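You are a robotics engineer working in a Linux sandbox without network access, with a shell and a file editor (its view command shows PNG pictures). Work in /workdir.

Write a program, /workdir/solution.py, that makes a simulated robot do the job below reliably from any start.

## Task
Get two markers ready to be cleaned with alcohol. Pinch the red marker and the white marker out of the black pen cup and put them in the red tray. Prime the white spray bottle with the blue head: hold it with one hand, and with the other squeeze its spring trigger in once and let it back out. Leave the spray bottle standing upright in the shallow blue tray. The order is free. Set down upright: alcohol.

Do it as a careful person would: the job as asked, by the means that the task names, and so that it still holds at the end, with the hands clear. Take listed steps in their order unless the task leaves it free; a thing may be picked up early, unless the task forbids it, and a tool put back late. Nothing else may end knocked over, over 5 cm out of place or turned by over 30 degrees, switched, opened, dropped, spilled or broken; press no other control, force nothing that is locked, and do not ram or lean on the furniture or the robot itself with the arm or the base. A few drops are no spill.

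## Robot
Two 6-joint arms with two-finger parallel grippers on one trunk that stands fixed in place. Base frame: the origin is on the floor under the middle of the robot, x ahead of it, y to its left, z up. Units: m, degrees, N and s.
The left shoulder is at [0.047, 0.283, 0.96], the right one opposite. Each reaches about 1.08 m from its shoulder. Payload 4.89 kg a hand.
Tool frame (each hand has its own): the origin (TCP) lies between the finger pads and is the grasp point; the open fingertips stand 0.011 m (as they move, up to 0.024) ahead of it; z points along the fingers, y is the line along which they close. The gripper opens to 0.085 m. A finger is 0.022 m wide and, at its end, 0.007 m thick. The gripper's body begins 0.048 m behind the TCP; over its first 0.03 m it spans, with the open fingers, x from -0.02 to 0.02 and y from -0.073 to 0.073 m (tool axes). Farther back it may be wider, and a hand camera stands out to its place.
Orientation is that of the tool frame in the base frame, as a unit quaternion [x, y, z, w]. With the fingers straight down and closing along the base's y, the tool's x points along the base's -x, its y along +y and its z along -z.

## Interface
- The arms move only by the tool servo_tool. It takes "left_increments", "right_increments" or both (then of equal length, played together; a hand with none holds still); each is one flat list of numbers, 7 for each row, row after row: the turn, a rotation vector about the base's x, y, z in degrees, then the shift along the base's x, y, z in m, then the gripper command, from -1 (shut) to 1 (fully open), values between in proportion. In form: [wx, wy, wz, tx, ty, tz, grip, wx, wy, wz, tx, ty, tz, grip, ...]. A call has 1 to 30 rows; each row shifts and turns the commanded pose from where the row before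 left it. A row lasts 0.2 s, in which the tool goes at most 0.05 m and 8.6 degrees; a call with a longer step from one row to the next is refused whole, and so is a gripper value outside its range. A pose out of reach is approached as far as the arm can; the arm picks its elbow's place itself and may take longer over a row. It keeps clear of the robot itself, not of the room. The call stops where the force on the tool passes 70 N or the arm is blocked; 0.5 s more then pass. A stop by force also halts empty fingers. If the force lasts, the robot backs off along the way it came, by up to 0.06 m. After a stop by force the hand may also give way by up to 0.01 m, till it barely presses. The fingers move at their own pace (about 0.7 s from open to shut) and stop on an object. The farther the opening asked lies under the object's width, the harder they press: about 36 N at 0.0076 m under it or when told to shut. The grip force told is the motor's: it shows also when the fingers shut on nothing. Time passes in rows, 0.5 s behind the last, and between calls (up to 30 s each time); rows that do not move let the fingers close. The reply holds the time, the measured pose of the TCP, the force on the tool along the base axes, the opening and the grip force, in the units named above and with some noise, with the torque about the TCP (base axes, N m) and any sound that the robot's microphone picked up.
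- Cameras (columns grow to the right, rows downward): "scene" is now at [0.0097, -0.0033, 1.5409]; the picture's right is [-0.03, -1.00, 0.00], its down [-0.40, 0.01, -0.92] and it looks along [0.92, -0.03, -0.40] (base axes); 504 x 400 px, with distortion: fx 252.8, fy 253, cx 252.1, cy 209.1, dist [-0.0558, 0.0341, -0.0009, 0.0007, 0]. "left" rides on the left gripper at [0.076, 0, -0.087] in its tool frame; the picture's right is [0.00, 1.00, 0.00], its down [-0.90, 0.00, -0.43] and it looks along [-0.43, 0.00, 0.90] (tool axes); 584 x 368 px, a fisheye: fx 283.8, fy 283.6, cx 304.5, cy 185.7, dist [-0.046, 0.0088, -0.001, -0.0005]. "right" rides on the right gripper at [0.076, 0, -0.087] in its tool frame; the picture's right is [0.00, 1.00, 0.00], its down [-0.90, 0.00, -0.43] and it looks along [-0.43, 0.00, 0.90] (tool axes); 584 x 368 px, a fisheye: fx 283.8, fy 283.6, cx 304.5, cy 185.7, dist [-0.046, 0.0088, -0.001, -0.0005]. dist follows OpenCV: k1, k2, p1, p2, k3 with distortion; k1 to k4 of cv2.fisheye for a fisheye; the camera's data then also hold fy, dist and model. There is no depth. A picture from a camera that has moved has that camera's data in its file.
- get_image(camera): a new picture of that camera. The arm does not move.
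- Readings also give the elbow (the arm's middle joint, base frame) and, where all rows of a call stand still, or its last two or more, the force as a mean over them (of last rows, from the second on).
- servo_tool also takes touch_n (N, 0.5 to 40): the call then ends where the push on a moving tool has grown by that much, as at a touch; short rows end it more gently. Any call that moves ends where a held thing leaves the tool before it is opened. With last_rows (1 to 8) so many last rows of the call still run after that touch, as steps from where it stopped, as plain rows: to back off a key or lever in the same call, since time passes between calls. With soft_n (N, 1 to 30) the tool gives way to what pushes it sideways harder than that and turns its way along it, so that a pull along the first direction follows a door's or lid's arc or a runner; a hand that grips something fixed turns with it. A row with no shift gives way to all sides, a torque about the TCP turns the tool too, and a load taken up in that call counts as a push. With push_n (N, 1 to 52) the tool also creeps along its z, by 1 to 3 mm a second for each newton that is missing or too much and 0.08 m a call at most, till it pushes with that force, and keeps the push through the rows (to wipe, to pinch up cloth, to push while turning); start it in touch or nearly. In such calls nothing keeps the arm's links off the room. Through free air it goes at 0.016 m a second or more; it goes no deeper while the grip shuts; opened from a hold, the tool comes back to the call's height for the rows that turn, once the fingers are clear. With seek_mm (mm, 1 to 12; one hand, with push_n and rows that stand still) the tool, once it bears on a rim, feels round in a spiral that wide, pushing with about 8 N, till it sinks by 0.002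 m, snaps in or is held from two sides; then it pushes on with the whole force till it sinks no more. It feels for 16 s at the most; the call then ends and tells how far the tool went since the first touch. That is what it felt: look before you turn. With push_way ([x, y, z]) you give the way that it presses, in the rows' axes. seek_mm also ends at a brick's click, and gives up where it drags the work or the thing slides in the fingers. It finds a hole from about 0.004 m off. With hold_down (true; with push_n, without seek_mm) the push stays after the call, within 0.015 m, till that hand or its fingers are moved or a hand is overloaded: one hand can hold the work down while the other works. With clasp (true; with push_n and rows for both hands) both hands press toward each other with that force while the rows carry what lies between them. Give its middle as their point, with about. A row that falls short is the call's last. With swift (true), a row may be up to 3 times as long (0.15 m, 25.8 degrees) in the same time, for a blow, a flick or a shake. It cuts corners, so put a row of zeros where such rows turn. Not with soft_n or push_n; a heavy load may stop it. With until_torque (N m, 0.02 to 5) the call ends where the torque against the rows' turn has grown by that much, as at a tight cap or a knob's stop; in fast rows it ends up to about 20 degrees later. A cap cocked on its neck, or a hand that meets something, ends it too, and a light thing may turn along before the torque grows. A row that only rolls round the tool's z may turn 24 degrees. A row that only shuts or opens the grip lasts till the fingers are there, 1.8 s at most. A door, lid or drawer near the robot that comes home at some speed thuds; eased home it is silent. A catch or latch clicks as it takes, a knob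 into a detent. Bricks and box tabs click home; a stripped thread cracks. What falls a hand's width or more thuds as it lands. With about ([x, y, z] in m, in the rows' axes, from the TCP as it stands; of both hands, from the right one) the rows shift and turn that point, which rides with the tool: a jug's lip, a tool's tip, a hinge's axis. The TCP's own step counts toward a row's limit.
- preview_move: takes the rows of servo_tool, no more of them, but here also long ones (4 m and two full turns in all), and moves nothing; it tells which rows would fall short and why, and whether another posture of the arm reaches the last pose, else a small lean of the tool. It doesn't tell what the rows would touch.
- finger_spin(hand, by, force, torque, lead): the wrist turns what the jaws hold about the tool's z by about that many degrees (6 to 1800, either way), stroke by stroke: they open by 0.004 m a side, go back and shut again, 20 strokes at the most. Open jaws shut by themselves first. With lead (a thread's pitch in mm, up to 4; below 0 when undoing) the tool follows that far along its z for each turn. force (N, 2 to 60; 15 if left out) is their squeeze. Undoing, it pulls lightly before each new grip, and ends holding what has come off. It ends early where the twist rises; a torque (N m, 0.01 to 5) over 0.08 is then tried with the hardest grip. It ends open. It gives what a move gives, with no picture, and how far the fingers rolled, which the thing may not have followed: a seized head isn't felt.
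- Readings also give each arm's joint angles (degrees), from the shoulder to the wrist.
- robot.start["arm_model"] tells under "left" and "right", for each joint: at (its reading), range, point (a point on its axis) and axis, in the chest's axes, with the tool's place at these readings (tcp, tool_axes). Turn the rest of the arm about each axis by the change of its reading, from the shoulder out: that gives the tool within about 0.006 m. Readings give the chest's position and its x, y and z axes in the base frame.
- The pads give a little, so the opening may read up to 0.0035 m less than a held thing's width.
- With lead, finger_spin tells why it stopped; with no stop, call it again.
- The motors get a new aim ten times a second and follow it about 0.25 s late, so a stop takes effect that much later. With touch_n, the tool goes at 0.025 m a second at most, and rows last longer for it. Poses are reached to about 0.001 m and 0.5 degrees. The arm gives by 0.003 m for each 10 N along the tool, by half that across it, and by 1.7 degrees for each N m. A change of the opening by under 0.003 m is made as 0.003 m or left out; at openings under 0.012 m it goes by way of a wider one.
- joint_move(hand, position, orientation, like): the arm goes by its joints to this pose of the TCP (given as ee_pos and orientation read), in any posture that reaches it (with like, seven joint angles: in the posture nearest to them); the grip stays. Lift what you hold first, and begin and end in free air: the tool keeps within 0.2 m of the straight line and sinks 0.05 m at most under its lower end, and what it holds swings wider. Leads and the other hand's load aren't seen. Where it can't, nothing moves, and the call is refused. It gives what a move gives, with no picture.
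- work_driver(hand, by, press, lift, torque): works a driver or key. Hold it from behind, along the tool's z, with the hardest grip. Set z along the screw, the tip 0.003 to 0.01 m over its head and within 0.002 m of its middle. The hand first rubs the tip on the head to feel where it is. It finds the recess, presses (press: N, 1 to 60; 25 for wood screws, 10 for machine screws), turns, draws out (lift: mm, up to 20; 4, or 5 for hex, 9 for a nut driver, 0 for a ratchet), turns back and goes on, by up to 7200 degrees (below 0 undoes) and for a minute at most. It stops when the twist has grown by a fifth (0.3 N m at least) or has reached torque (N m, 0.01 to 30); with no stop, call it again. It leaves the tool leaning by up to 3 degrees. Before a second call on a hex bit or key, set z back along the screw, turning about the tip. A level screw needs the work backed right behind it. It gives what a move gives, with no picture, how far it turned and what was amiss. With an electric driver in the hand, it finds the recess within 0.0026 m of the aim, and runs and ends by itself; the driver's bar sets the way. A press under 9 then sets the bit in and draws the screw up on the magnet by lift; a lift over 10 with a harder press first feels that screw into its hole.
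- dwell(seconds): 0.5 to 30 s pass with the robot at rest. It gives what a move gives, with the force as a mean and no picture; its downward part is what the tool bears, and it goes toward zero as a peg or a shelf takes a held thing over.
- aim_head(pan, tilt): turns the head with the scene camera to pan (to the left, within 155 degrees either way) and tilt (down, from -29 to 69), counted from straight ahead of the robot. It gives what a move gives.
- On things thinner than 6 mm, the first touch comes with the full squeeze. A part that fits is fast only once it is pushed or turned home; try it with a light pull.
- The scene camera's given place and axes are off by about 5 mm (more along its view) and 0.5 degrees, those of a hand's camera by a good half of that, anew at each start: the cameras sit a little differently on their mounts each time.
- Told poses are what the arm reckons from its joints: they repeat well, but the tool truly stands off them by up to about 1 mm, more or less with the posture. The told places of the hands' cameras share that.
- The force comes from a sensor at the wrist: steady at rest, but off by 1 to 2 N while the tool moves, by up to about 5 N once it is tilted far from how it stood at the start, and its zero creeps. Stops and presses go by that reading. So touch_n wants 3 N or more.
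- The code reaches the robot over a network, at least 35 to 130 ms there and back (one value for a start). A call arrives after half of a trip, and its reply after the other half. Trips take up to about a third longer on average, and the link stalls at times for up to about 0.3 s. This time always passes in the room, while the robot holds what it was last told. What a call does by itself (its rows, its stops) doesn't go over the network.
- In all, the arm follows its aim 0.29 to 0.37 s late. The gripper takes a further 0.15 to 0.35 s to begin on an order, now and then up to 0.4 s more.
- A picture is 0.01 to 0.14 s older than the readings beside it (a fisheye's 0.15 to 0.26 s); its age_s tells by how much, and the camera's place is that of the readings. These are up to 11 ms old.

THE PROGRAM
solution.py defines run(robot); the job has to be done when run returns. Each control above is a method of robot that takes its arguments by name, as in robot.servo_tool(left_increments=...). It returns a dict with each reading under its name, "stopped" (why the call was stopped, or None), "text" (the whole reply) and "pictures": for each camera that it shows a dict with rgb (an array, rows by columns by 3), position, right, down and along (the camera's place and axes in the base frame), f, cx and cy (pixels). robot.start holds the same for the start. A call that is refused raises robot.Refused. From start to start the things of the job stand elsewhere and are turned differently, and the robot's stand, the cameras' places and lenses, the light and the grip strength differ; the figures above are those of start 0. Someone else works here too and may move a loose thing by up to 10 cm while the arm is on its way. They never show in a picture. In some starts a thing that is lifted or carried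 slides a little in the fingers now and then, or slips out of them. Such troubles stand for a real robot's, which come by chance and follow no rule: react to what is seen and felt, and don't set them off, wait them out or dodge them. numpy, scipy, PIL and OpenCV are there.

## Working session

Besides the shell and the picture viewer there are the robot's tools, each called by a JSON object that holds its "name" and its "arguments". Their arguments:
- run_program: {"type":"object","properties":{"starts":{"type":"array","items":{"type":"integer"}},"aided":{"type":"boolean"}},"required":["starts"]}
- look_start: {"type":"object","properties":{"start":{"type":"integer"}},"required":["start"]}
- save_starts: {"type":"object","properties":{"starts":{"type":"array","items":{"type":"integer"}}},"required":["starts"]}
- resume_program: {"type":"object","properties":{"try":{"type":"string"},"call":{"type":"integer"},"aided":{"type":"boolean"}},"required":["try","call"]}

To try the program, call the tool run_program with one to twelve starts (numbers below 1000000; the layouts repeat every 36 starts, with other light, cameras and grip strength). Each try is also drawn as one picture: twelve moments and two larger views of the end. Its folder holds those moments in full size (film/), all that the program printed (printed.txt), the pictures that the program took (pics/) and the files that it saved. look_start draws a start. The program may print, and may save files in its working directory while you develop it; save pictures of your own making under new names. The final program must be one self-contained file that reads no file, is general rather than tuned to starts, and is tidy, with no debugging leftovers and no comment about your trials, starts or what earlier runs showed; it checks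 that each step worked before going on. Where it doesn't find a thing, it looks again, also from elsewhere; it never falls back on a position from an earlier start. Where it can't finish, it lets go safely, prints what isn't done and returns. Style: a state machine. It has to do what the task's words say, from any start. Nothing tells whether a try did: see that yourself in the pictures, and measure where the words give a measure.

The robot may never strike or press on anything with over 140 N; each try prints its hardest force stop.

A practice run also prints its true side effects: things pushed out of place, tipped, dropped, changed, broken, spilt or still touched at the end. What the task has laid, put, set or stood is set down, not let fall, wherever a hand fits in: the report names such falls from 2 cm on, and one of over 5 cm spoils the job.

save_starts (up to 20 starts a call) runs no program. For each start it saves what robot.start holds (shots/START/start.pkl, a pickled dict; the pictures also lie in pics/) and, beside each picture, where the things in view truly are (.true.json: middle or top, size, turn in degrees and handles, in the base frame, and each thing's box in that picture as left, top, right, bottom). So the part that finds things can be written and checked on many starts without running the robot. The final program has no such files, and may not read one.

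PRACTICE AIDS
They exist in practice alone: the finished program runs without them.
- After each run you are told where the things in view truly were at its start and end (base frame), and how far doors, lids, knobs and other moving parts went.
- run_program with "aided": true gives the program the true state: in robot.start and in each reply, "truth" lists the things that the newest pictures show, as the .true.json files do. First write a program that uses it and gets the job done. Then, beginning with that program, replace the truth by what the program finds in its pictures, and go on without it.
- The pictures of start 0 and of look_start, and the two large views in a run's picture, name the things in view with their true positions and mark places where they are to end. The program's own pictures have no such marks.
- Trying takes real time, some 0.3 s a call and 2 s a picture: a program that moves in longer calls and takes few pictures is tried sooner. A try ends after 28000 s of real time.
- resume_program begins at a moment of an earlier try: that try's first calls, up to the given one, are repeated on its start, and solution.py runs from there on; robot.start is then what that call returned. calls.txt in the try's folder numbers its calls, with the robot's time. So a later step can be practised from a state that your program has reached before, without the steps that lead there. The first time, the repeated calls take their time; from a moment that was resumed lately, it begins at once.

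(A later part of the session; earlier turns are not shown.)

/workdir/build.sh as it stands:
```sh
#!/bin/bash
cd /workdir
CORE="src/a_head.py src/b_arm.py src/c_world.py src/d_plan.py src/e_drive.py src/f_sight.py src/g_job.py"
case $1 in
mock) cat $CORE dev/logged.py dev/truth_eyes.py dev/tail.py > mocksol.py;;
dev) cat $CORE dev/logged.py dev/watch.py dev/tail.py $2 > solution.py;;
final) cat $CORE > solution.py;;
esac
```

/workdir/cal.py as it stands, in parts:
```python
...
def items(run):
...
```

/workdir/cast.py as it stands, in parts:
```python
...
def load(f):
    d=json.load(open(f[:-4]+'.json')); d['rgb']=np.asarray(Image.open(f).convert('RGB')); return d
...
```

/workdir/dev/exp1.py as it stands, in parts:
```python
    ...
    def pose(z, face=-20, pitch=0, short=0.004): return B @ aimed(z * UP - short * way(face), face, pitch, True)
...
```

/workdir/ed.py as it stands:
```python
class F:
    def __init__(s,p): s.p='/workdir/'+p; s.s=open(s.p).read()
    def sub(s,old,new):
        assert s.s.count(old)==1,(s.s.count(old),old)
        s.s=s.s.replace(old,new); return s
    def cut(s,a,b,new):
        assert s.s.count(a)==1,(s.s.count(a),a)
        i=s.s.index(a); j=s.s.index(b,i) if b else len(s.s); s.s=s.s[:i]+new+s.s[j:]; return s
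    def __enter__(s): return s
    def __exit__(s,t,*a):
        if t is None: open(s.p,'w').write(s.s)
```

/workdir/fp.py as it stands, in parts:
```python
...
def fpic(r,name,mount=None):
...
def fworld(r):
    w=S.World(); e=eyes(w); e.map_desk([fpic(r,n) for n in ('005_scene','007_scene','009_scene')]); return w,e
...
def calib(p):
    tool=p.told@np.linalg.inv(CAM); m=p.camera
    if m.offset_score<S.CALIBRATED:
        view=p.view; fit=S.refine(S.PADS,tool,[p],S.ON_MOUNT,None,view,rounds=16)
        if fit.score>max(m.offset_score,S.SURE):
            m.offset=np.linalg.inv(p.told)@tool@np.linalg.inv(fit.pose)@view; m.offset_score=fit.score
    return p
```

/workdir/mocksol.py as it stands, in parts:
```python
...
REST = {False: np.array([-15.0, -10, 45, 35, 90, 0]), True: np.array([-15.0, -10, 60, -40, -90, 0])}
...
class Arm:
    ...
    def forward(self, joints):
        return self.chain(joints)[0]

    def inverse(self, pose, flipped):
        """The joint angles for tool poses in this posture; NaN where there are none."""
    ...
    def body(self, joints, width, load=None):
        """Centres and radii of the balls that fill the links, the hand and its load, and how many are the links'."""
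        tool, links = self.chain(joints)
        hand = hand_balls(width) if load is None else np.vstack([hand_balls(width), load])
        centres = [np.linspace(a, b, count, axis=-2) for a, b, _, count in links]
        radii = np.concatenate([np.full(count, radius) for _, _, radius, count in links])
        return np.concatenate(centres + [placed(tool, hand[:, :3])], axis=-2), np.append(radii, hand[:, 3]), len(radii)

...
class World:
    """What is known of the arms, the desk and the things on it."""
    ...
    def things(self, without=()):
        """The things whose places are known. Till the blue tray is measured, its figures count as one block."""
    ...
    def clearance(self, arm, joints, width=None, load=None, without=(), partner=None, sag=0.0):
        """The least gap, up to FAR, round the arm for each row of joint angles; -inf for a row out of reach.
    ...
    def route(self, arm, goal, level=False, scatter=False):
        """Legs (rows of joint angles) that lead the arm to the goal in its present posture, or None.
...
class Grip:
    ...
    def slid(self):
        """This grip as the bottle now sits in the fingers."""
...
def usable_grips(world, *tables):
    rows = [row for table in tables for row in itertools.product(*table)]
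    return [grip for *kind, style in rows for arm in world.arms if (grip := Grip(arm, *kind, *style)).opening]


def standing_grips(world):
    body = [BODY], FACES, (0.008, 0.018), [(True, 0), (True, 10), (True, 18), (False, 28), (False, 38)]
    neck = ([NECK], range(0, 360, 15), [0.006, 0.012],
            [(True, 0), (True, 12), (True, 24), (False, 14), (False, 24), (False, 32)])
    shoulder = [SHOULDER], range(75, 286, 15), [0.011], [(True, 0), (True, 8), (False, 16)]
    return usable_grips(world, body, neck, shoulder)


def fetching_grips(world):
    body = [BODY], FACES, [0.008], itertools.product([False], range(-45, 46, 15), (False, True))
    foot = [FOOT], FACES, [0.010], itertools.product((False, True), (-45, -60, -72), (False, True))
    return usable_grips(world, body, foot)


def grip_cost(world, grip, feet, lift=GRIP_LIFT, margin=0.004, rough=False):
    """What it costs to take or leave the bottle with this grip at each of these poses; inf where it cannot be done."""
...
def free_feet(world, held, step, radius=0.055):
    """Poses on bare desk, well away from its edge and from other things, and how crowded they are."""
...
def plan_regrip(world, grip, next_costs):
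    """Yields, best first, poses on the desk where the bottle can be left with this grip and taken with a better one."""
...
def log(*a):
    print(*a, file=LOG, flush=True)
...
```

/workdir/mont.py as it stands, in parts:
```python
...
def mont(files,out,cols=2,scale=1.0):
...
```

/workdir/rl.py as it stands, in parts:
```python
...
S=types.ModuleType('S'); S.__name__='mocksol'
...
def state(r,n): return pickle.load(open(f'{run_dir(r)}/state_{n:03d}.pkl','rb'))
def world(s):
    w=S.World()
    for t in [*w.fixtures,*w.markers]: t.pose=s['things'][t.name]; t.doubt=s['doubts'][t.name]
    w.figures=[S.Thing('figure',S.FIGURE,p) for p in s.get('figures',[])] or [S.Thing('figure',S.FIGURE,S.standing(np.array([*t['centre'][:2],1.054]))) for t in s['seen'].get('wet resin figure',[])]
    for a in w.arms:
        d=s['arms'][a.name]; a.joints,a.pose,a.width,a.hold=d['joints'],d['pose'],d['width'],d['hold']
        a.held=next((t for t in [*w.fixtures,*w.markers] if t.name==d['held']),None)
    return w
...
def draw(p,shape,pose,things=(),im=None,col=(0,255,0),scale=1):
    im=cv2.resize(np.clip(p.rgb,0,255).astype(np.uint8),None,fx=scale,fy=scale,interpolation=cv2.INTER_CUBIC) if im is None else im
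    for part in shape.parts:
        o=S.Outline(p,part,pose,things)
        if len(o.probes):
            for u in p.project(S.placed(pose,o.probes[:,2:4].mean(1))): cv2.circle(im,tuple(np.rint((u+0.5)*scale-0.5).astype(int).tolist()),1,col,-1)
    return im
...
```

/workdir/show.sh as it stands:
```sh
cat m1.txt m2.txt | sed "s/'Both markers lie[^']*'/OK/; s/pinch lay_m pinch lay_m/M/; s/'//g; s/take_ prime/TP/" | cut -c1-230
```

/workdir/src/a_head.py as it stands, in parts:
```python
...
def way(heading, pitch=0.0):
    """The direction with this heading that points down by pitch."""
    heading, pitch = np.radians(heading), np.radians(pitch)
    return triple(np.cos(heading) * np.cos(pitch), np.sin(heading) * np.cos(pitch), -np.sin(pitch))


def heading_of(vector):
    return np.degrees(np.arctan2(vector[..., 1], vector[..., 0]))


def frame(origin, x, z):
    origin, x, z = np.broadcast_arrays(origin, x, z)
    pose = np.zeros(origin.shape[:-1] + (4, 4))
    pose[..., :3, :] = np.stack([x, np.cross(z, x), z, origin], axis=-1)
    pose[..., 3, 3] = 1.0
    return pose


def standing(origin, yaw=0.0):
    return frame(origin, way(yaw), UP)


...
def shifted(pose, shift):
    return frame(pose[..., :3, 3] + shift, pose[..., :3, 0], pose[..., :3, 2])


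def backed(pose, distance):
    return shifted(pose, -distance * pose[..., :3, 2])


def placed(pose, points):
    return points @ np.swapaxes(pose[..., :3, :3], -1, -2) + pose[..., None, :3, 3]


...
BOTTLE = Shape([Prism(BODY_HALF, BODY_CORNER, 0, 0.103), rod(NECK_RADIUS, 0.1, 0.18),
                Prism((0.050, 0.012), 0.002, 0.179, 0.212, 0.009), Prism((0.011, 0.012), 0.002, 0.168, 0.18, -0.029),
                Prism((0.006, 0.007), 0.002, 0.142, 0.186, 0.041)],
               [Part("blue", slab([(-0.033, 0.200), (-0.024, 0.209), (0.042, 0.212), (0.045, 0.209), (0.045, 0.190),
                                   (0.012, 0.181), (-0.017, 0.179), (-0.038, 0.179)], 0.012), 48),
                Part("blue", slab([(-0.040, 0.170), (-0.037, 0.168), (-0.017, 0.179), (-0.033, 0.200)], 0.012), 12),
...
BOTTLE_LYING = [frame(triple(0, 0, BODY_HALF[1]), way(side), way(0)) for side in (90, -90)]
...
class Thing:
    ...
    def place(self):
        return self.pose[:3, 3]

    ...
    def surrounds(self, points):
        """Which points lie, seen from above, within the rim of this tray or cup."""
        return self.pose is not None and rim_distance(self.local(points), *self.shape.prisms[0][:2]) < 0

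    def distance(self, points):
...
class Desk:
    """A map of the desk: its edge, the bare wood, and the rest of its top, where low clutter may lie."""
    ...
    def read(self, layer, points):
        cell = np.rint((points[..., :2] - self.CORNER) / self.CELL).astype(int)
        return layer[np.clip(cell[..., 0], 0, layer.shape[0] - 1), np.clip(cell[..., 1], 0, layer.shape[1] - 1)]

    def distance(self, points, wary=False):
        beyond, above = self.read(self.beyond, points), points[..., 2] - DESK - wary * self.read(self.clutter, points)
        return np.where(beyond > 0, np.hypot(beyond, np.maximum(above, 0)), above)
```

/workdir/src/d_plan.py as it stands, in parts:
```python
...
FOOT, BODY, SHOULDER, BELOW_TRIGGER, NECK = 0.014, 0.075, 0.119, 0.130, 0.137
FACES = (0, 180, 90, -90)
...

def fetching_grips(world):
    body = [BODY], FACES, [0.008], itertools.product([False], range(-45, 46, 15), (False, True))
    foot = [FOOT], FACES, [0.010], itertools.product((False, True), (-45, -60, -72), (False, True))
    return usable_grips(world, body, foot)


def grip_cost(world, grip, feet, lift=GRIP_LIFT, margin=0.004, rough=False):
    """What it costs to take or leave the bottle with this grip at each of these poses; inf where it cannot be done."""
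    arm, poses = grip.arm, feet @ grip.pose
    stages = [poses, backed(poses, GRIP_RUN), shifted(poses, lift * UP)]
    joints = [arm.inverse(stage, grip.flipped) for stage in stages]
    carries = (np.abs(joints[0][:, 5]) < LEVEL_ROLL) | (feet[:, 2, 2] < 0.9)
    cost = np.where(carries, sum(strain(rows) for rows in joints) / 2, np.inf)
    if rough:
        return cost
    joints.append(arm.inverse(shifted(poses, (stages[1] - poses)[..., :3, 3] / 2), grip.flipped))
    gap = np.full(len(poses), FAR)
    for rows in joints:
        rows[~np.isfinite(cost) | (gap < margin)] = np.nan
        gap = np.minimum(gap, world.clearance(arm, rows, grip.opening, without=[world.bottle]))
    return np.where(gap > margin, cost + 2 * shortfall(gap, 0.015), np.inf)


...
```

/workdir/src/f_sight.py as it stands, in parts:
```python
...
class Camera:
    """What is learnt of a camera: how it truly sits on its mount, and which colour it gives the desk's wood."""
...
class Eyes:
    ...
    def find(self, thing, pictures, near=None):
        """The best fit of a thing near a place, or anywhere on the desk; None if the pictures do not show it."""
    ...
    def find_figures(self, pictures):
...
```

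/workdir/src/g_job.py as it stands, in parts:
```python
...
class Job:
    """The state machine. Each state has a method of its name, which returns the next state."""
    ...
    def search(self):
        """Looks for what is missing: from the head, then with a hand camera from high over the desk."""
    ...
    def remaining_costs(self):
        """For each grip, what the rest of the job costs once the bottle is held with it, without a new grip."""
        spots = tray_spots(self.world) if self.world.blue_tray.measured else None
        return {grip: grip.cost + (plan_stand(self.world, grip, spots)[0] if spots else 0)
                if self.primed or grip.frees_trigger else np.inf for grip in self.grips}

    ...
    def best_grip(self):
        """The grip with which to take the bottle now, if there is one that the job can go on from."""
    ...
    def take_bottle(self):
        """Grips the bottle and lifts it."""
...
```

```bash
cd /workdir && cat > t.py <<'E'
from rl import *
import itertools,time
exec(open('src/g_job.py').read(),S.__dict__)
r='034_start101'; s=state(r,147); w=world(s); z=np.load(f'runs/{r}/desk.npz'); w.desk=S.Desk(z['top'],z['bare'])
arm=w.arms[0]; grips=S.standing_grips(w)
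g=[g for g in grips if g.arm is arm and g.frees_trigger and abs(S.heading_of(g.pose[:3,2]))<1]
print([(x.pose[:3,3],x.pose[2,2]) for x in g])
g=g[0].slid(); print(g.pose, g.opening, g.flipped)
job=S.Job.__new__(S.Job); job.world=w; job.grips=grips; job.primed=False
rc=job.remaining_costs(); print(sorted((round(v,1),k.arm.name,round(float(S.heading_of(k.pose[:3,2]))),round(float(k.pose[2,2]),2)) for k,v in rc.items() if np.isfinite(v)))
feet=list(itertools.islice(S.plan_regrip(w,g,rc),8)); print(len(feet),[(f[:2,3],S.heading_of(f[:3,0])) for f in feet])
for f in feet: print(w.route(arm,arm.inverse(S.shifted(f@g.pose,0.04*S.UP),True),True) is not None)
ft,cr=S.free_feet(w,w.bottle,4); print(len(ft), np.isfinite(S.grip_cost(w,g,ft,rough=True)).sum())
for k in rc:
    if np.isfinite(rc[k]):
        both=np.isfinite(S.grip_cost(w,g,ft,rough=True))&np.isfinite(S.grip_cost(w,k,ft,0.05,rough=True)); i=np.flatnonzero(both)
        print(k.arm.name,both.sum(),np.isfinite(S.grip_cost(w,g,ft[i],margin=0.012)).sum(),np.isfinite(S.grip_cost(w,k,ft[i],0.05,margin=0.018)).sum())
E
python3 t.py
```

```text
[(array([-0.008,  0.   ,  0.075]), np.float64(-0.0)), (array([-0.008,  0.   ,  0.075]), np.float64(-0.17364817766693033)), (array([-0.018,  0.   ,  0.075]), np.float64(-0.0)), (array([-0.018,  0.   ,  0.075]), np.float64(-0.17364817766693033))]
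[[-0.    -0.099  0.995 -0.014]
 [-0.007 -0.995 -0.099  0.   ]
 [ 1.    -0.007 -0.     0.117]
 [ 0.     0.     0.     1.   ]] 0.085 True
[(np.float64(3.0), 'right', 0, -0.17), (np.float64(3.0), 'right', 0, -0.0), (np.float64(3.1), 'right', 180, -0.0), (np.float64(3.7), 'right', 0, -0.17), (np.float64(3.7), 'right', 0, -0.0), (np.float64(3.8), 'right', 180, -0.17), (np.float64(3.8), 'right', 180, -0.0)]
0 []
6960 869
right 241 137 37
right 225 123 42
right 244 139 40
right 226 124 43
right 0 0 0
right 0 0 0
right 0 0 0
```

View /workdir/runs/025_start104/film.png

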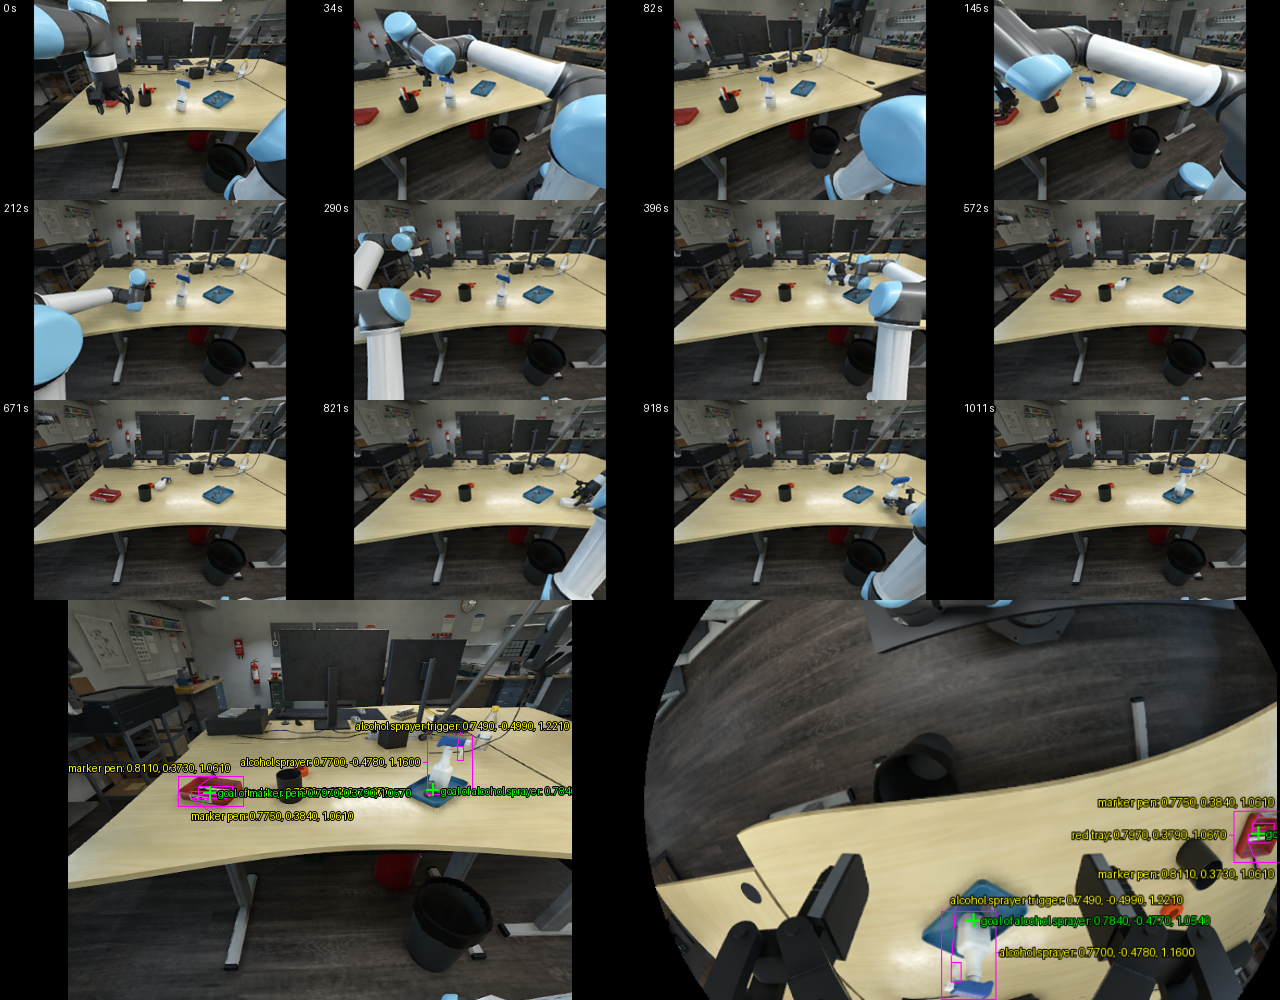

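```bash
cd /workdir && ls runs/025_start104/pics | grep png | tr '\n' ' ' | cut -c400-; cat lie.sh; grep -n "LIE\|lie" mock.py | head -20
```

```text
.png 110_left.png 113_right.png 125_scene.png 128_left.png 130_left.png 133_left.png 139_right.png 144_left.png 145_right.png 157_scene.png 159_right.png 161_right.png 166_right.png 169_right.png 179_left.png 180_right.png 196_scene.png 199_right.png 204_right.png 207_right.png 210_scene.png 212_right.png 214_right.png 216_right.png 220_scene.png 222_right.png 224_right.png 226_right.png 230_scene.png 232_right.png 234_right.png 237_right.png 241_scene.png 243_right.png 245_right.png 248_right.png 251_right.png 258_left.png 259_right.png 272_scene.png 274_right.png 276_right.png 278_right.png 280_right.png 286_left.png 287_right.png 301_scene.png 303_right.png 307_right.png 310_right.png 315_right.png 323_left.png 324_right.png 334_scene.png 336_right.png 340_right.png 345_right.png 
export OMP_NUM_THREADS=1 LIE=${1:-1}; (python3 mock.py $(seq 0 17) > m1.txt & python3 mock.py $(seq 18 35) > m2.txt; wait); bash show.sh | sed -E 's/(take_ recov ){3,}/NOGRIP* /; s/(put_a recov ){3,}/NOPUT* /' | cut -c1-200
17:import os; LIE=int(os.environ.get('LIE',0))
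33:        if LIE:
34:            rng=np.random.default_rng(n+LIE*100); others=[t for t in T if t['name'] in('red tray','drip tray','pen cup')]
```

```bash
cd /workdir && cat > t.py <<'E'
from fp import *
import itertools,time
exec(open('src/g_job.py').read(),S.__dict__)
r='025_start104'; w,e=fworld(r)
def st(x,y,yaw=0,z=1.05): return S.standing(np.array([x,y,z]),yaw)
w.cup.pose=st(.76,.08); w.red_tray.pose=st(.797,.379,-107); w.blue_tray.pose=st(.784,-.477,-52)
c=S.Camera(); e.find_figures([calib(fpic(r,n[:-4],c)) for n in [f.split('/')[-1] for f in sorted(glob.glob(f'runs/{r}/pics/0*_right.png'))][-6:]]) if 0 else None
for a in w.arms: a.joints=S.REST[a.name=='right']; a.width=S.OPEN; a.pose=a.forward(a.joints)
grips=S.standing_grips(w); job=S.Job.__new__(S.Job); job.world=w; job.grips=grips; job.primed=True
fg=S.fetching_grips(w)
for ns in (('199','204','207'),('212','214','216'),('222','224','226'),('232','234','237'),('243','245','248')):
    ps=[calib(fpic(r,n+'_right',c)) for n in ns]; w.bottle.pose=None
    f=e.find(w.bottle,ps,np.array([1.0,0.0,1.05])); w.bottle.pose=f.pose
    ok=[(g.arm.name[0],round(float(g.pose[2,3]),3),round(float(S.heading_of(g.pose[:3,2]))),round(float(g.pose[2,2]),2),g.fetches) for g in grips+fg if (g.fetches or not g.flipped) and np.isfinite(S.grip_cost(w,g,f.pose[None])[0])]
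    ro=sum(np.isfinite(S.grip_cost(w,g,f.pose[None],rough=True)[0]) for g in grips+fg if (g.fetches or not g.flipped))
    print(round(f.score,2),w.bottle.middle,'z',f.pose[:3,2],'x',f.pose[:3,0],'rough',ro,ok, job.best_grip() is not None)
pickle.dump((f.pose,w.desk.beyond<0,w.desk.room>0),open('t.pkl','wb'))
mont([draw(p,S.BOTTLE,f.pose,()) for p in ps],'v.png',3,0.9)
E
python3 t.py
```

```text
0.42 [ 0.977 -0.071  1.075] z [ 0.909 -0.418  0.   ] x [-0.418 -0.909  0.   ] rough 58 [] False
0.34 [ 0.976 -0.074  1.075] z [ 0.916 -0.402  0.   ] x [-0.402 -0.916  0.   ] rough 60 [('r', 0.075, 90, 0.71, True), ('r', 0.014, 90, 0.71, True)] True
0.34 [ 0.976 -0.074  1.075] z [ 0.916 -0.402  0.   ] x [-0.402 -0.916  0.   ] rough 60 [('r', 0.075, 90, 0.71, True), ('r', 0.014, 90, 0.71, True)] True
0.33 [ 0.976 -0.075  1.075] z [ 0.914 -0.405  0.   ] x [-0.405 -0.914  0.   ] rough 60 [('r', 0.075, 90, 0.71, True), ('r', 0.014, 90, 0.71, True)] True
0.47 [ 0.979 -0.071  1.08 ] z [ 0.904 -0.423 -0.06 ] x [-0.422 -0.906  0.023] rough 57 [('l', 0.075, 90, 0.71, True), ('r', 0.014, 90, 0.71, True)] True
```

View /workdir/v.png

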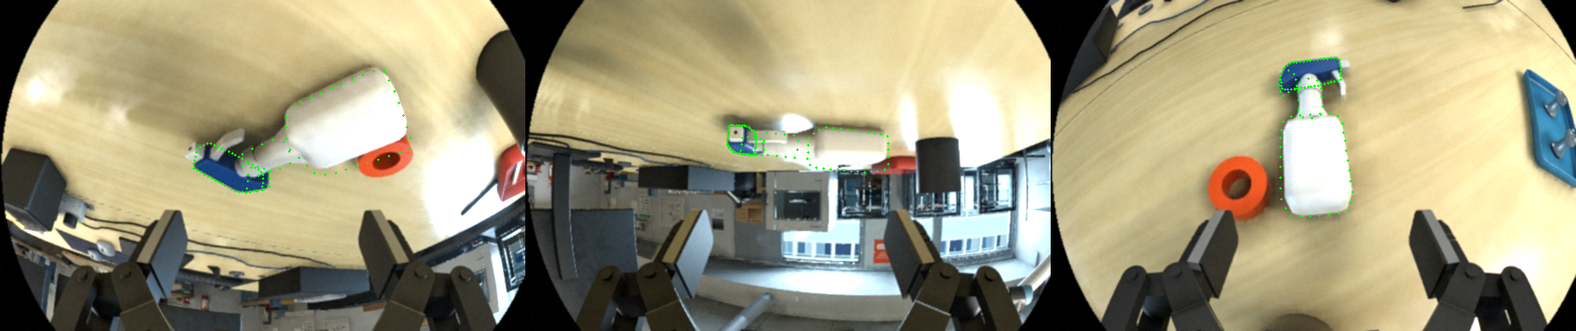

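```bash
cd /workdir && cat > t.py <<'E'
from fp import *
pose,top,bare=pickle.load(open('t.pkl','rb'))
w=S.World(); w.desk=S.Desk(top,bare)
def st(x,y,yaw=0,z=1.05): return S.standing(np.array([x,y,z]),yaw)
w.cup.pose=st(.76,.08); w.red_tray.pose=st(.797,.379,-107); w.blue_tray.pose=st(.784,-.477,-52)
for a in w.arms: a.joints=S.REST[a.name=='right']; a.width=S.OPEN; a.pose=a.forward(a.joints)
pose=S.frame(np.array([0.977,-0.071,1.075])-0.106*np.array([.909,-.418,0]),np.array([-.418,-.909,0]),np.array([.909,-.418,0])); w.bottle.pose=pose
rows=[]
for g in S.standing_grips(w)+S.fetching_grips(w):
    if (g.fetches or not g.flipped) and np.isfinite(S.grip_cost(w,g,pose[None],rough=True)[0]):
        p=pose@g.pose; res=[]
        for q in (p,S.backed(p,.045),S.backed(p,.09),S.shifted(p,.04*S.UP)):
            j=g.arm.inverse(q,g.flipped); c,r,l=g.arm.body(j[None],g.opening)
            dg=(w.desk.distance(c,wary=r>0.015)-r-0.01*(r>0.045))[0]; cg=w.cup.distance(c[0])-r
            res.append((round(1000*w.clearance(g.arm,j,g.opening,without=[w.bottle])[0]),round(1000*dg.min()),int(dg.argmin()-l),round(1000*cg.min())))
        rows.append((min(res),g.arm.name[0],round(float(g.pose[2,3]),3),round(float(S.heading_of(g.pose[:3,2]))),round(float(g.pose[2,2]),2),g.fetches,round(float(p[2,2]),2)))
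for r in sorted(rows,key=lambda r:-r[0][0])[:22]: print(r)
E
python3 t.py
```

```text
((28, 28, 0, 39), 'r', 0.075, 90, 0.71, True, -0.71)
((11, 21, 0, 11), 'r', 0.014, 90, 0.71, True, -0.71)
((5, 72, 52, 5), 'r', 0.075, 90, 0.71, True, -0.71)
((-10, 8, 52, -10), 'l', 0.075, 90, 0.71, True, -0.71)
((-21, 33, 52, -21), 'l', 0.014, 90, 0.71, True, -0.71)
((-21, 33, 52, -21), 'r', 0.014, 90, 0.71, True, -0.71)
((-22, 11, -4, -22), 'r', 0.014, 90, 0.87, True, -0.5)
((-33, -33, 52, -22), 'l', 0.014, 90, 0.87, True, -0.5)
((-33, -33, 52, -22), 'r', 0.014, 90, 0.87, True, -0.5)
((-42, 6, 59, -42), 'l', 0.014, 90, 0.95, True, -0.31)
((-47, -47, 42, -17), 'l', 0.014, 180, 0.87, True, -0.0)
((-47, -47, 42, -15), 'r', 0.014, 180, 0.87, True, -0.0)
((-47, -47, 43, -17), 'l', 0.014, 180, 0.87, True, -0.0)
((-47, -47, 43, 45), 'r', 0.014, 180, 0.87, True, -0.0)
((-47, -47, 42, -21), 'l', 0.014, 180, 0.95, True, -0.0)
((-47, -47, 42, -21), 'r', 0.014, 180, 0.95, True, -0.0)
((-47, -47, 43, -13), 'l', 0.014, 180, 0.95, True, -0.0)
((-47, -47, 43, 17), 'r', 0.014, 180, 0.95, True, -0.0)
((-50, -50, 50, -36), 'l', 0.014, 0, 0.87, True, 0.0)
((-50, -50, 46, -36), 'l', 0.014, 0, 0.87, True, 0.0)
((-50, -50, 50, -44), 'l', 0.014, 0, 0.95, True, 0.0)
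((-50, -50, 46, -44), 'l', 0.014, 0, 0.95, True, 0.0)
```

```bash
cd /workdir && cat > lt.py <<'E'
"""how many toppled poses along the carry have a grip"""
from rl import *
import sys,itertools
from multiprocessing import Pool
exec(open('src/g_job.py').read(),S.__dict__)
if len(sys.argv)>1: exec(open(sys.argv[1]).read(),S.__dict__)
def one(d):
    L=open(d+'/log.txt').read(); n=int(re.search(r'== take_bottle.*?\[(\d+)\] get_image',L,re.S)[1])
    w=world(pickle.load(open(f'{d}/state_{n:03d}.pkl','rb'))); z=np.load(d+'/desk.npz'); w.desk=S.Desk(z['top'],z['bare'])
    for a in w.arms: a.joints=S.REST[False]; a.width=S.OPEN; a.pose=a.forward(a.joints); a.held=None
    job=S.Job.__new__(S.Job); job.world=w; job.grips=S.standing_grips(w); job.primed=True
    fg=S.fetching_grips(w); orig=S.fetching_grips; S.fetching_grips=lambda w:fg
    rc=job.remaining_costs(); job.remaining_costs=lambda:rc
    rnd=np.random.default_rng(int(d.split('start')[1])); a,b=w.bottle.place.copy(),w.blue_tray.place; out=[]
    while len(out)<8:
        foot=a+rnd.uniform(0,1)*(b-a)+[*rnd.normal(0,.04,2),0]; k=rnd.choice(4,p=[.4,.4,.1,.1])
        pose=S.standing(foot,rnd.uniform(0,360))@S.shifted(S.BOTTLE_LYING[k],0.03*S.way(0))
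        c=S.placed(pose,S.BOTTLE.load[:,:3])
        if any(np.min(t.distance(c)-S.BOTTLE.load[:,3])<0.002 or np.any(t.shape.prisms[0].wall and t.surrounds(c)) for t in w.things([w.bottle])) or w.desk.read(w.desk.beyond,c).max()>-0.02: continue
        w.bottle.pose=pose; g=job.best_grip(); m=w.bottle.middle
        r=min(np.linalg.norm((m-x.mount)[:2]) for x in w.arms)
        out.append((d[5:],k,round(float(r),2),round(float(S.heading_of(pose[:3,2]))),g is not None,g and g.fetches,pose))
    S.fetching_grips=orig
    return out
if __name__=='__main__':
    ds=sorted(glob.glob('runs/016*')+glob.glob('runs/034*'))
    with Pool(2) as p: R=sum(p.map(one,ds,1),[])
    pickle.dump(R,open('lt.pkl','wb'))
    print(len(R),'ok',sum(r[4] for r in R),'fetch',sum(bool(r[5]) for r in R))
    print(sorted((r[2],r[3],int(r[1])) for r in R if not r[4]))
E
export OMP_NUM_THREADS=1; time python3 lt.py
```

```text
184 ok 162 fetch 99
[(0.88, -85, 2), (0.88, 76, 2), (0.9, -70, 1), (0.91, -78, 1), (0.91, -76, 0), (0.91, -75, 0), (0.91, 68, 0), (0.93, -83, 0), (0.98, -48, 1), (1.0, -68, 0), (1.01, -47, 0), (1.01, -41, 3), (1.05, -37, 2), (1.05, 95, 0), (1.07, -29, 2), (1.07, 14, 0), (1.08, -20, 0), (1.12, -34, 0), (1.13, 46, 1), (1.16, 6, 0), (1.17, -2, 1), (1.18, 28, 1)]
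real	3m6.903s
user	4m52.684s
sys	0m1.408s
```

```bash
cd /workdir && cat > t.py <<'E'
from rl import *
import itertools,collections
exec(open('src/g_job.py').read(),S.__dict__)
R=[r for r in pickle.load(open('lt.pkl','rb')) if not r[4]]
P=itertools.product
fam={
 'foot':([S.FOOT],S.FACES,[0.010],list(P((False,True),(-30,-37,-52,-66,-80),(False,True)))),
 'body':([S.BODY],S.FACES,[0.008,0.018],list(P((False,True),(-60,-52,-37,37,52,60),(False,True)))),
 'neck':([S.NECK],range(0,360,10),[0.006,0.012],list(P((False,True),(-45,-30,-15,0,15,30),(False,True)))),
 'shoulder':([S.SHOULDER],range(0,360,15),[0.011],list(P((False,True),(-30,-15,0,15,30),(False,True)))),
}
w0=S.World(); G={k:S.usable_grips(w0,v) for k,v in fam.items()}; print({k:len(v) for k,v in G.items()})
for r in sorted(R,key=lambda r:r[2]):
    d='runs/'+r[0]; L=open(d+'/log.txt').read(); n=int(re.search(r'== take_bottle.*?\[(\d+)\] get_image',L,re.S)[1])
    w=world(pickle.load(open(f'{d}/state_{n:03d}.pkl','rb'))); z=np.load(d+'/desk.npz'); w.desk=S.Desk(z['top'],z['bare'])
    w.arms=w0.arms
    for a in w.arms: a.joints=S.REST[False]; a.width=S.OPEN; a.pose=a.forward(a.joints); a.held=None
    w.bottle.pose=r[6]; out={}
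    for k,gs in G.items():
        ok=[g for g in gs if (r[6]@g.pose)[2,2]<-0.2 and np.isfinite(S.grip_cost(w,g,r[6][None],rough=True)[0]) and np.isfinite(S.grip_cost(w,g,r[6][None])[0])]
        if ok: out[k]=(len(ok),sorted({(round(float(S.heading_of(g.pose[:3,2]))),round(float(-np.degrees(np.arcsin(g.pose[2,2])))),int(g.flipped)) for g in ok})[:4])
    print(r[2],r[3],r[1],out)
E
time python3 t.py
```

```text
{'foot': 160, 'body': 296, 'neck': 1504, 'shoulder': 520}
0.88 76 2 {'foot': (2, [(180, -52, 0)])}
0.88 -85 2 {'neck': (2, [(-170, -30, 0), (-160, -45, 0)]), 'shoulder': (2, [(-150, 0, 0)])}
0.9 -70 1 {'foot': (1, [(90, -52, 0)]), 'body': (2, [(90, -52, 0)]), 'neck': (2, [(100, -30, 0)])}
0.91 -75 0 {'neck': (9, [(-70, -45, 0), (-70, -30, 0), (-70, -15, 0), (-70, 0, 0)])}
0.91 68 0 {}
0.91 -76 0 {'neck': (7, [(-70, -45, 0), (-70, -30, 0), (-70, -15, 0), (-70, 0, 0)])}
0.91 -78 1 {}
0.93 -83 0 {'neck': (4, [(-70, 0, 0), (-70, 15, 0)])}
0.98 -48 1 {'foot': (1, [(90, -52, 0)])}
1.0 -68 0 {}
1.01 -41 3 {'foot': (1, [(0, -30, 0)]), 'body': (2, [(0, -37, 0)])}
1.01 -47 0 {}
1.05 -37 2 {}
1.05 95 0 {}
1.07 -29 2 {'foot': (1, [(180, -37, 0)])}
1.07 14 0 {'foot': (1, [(-90, -37, 0)])}
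1.08 -20 0 {}
1.12 -34 0 {}
1.13 46 1 {}
1.16 6 0 {}
1.17 -2 1 {}
1.18 28 1 {}
real	0m42.224s
user	0m38.069s
sys	0m0.154s
```

```bash
cd /workdir && python3 - <<'E'
from ed import F
with F('src/d_plan.py') as f:
    f.cut('def fetching_grips','def grip_cost','''def fetching_grips(world):
    both = (False, True)
    body = [BODY], FACES, [0.008], itertools.product([False], np.linspace(-52.5, 52.5, 15), both)
    foot = [FOOT], FACES, [0.010], itertools.product(both, np.linspace(-72, -30, 7), both)
    neck = [NECK], range(0, 360, 10), [0.006], itertools.product([False], (-30, -15, 0), both)
    return usable_grips(world, body, foot, neck)


''')
E
export OMP_NUM_THREADS=1; time python3 lt.py; ./build.sh mock
```

```text
184 ok 169 fetch 108
[(0.91, -78, 1), (0.91, -76, 0), (0.91, -75, 0), (0.91, 68, 0), (0.93, -83, 0), (1.0, -68, 0), (1.01, -47, 0), (1.05, -37, 2), (1.05, 95, 0), (1.08, -20, 0), (1.12, -34, 0), (1.13, 46, 1), (1.16, 6, 0), (1.17, -2, 1), (1.18, 28, 1)]
real	5m8.281s
user	8m19.617s
sys	0m1.558s
```

```bash
cd /workdir && time bash lie.sh 1 2>&1 | cut -c1-170 | awk '{ok=($0 ~ /OK,/); n+=ok; if(!ok || $0 ~ /recov/) print} END{print n" of "NR}'
```

```text
Still running in the background as job /tmp/bash_jobs.1000/5644de8f25d1 (pid 13915).
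```

```bash
cat /tmp/bash_jobs.1000/5644de8f25d1/stdout; cd /workdir; sed -n 30,48p mock.py | cut -c1-220
```

```text
4 2 79s robot 411s NOGRIP* take_ finis [SETBACK there is no way to gri
10 2 84s robot 377s NOGRIP* take_ finis [SETBACK there is no way to gr
26 0 92s robot 435s NOGRIP* take_ finis [SETBACK there is no way to gr
27 2 88s robot 372s NOGRIP* take_ finis [SETBACK there is no way to gr
30 1 87s robot 406s NOGRIP* take_ finis [SETBACK there is no way to gr
35 1 81s robot 435s NOGRIP* take_ finis [SETBACK there is no way to gr
30 of 36
        for a in (-0.06,0.04):
            T.append(dict(name='wet resin figure',centre=list(np.array(tray['centre'])+a*S.way(tray['yaw'])),yaw=0,tilt=0))
        b=s.b=[t for t in T if t['name']=='alcohol sprayer'][0]; b['pose']=S.true_bottle({'alcohol sprayer':[dict(b,tilt=0)]})
        if LIE:
            rng=np.random.default_rng(n+LIE*100); others=[t for t in T if t['name'] in('red tray','drip tray','pen cup')]
            shapes={'red tray':S.tray_shape('red',S.RED_HALF,.035),'drip tray':S.tray_shape('red',S.BLUE_HALF,.025),'pen cup':S.CUP}
            th=[S.Thing('',shapes[t['name']],S.standing(np.array([*t['centre'][:2],1.05]),t['yaw'])) for t in others]
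            cup=np.array([t for t in others if t['name']=='pen cup'][0]['centre']); turn=-45 if cup[1]<-0.2 else 0
            while True:
                c=np.array((b if rng.random()<.5 else tray)['centre']); s.rest=rng.integers(4)
                P=S.standing(np.array([*(c[:2]+rng.uniform(-.09,.09,2)),1.05]),rng.uniform(0,360))@S.BOTTLE_LYING[s.rest]
                pts=S.placed(P,S.BOTTLE.corners)
                if all(S.rim_distance(t.local(pts),*t.shape.prisms[0][:2]).min()>0.005 for t in th) and ((pts-cup)@S.way(turn)).min()>-0.28: break
            b['pose']=P; b['centre']=S.placed(P,np.array([[.01,0,.106]]))[0].tolist()
        s.arms={}
        for h in('left','right'):
            a=S.Arm(h); a.update(d); s.arms[h]=a; a.obj=None
        s.start=s.reply()
    def reply(s,stopped=None):
```

```bash
cd /workdir && ./build.sh final && awk 'length>120{print NR": "$0}' solution.py; python3 -c "import solution; print('imports')"; rm -rf __pycache__; md5sum solution.py; rm -rf src_v6; cp -r src src_v6
```

```text
imports
e154b5639017998487db8e1fc6cfe9e3  solution.py
```

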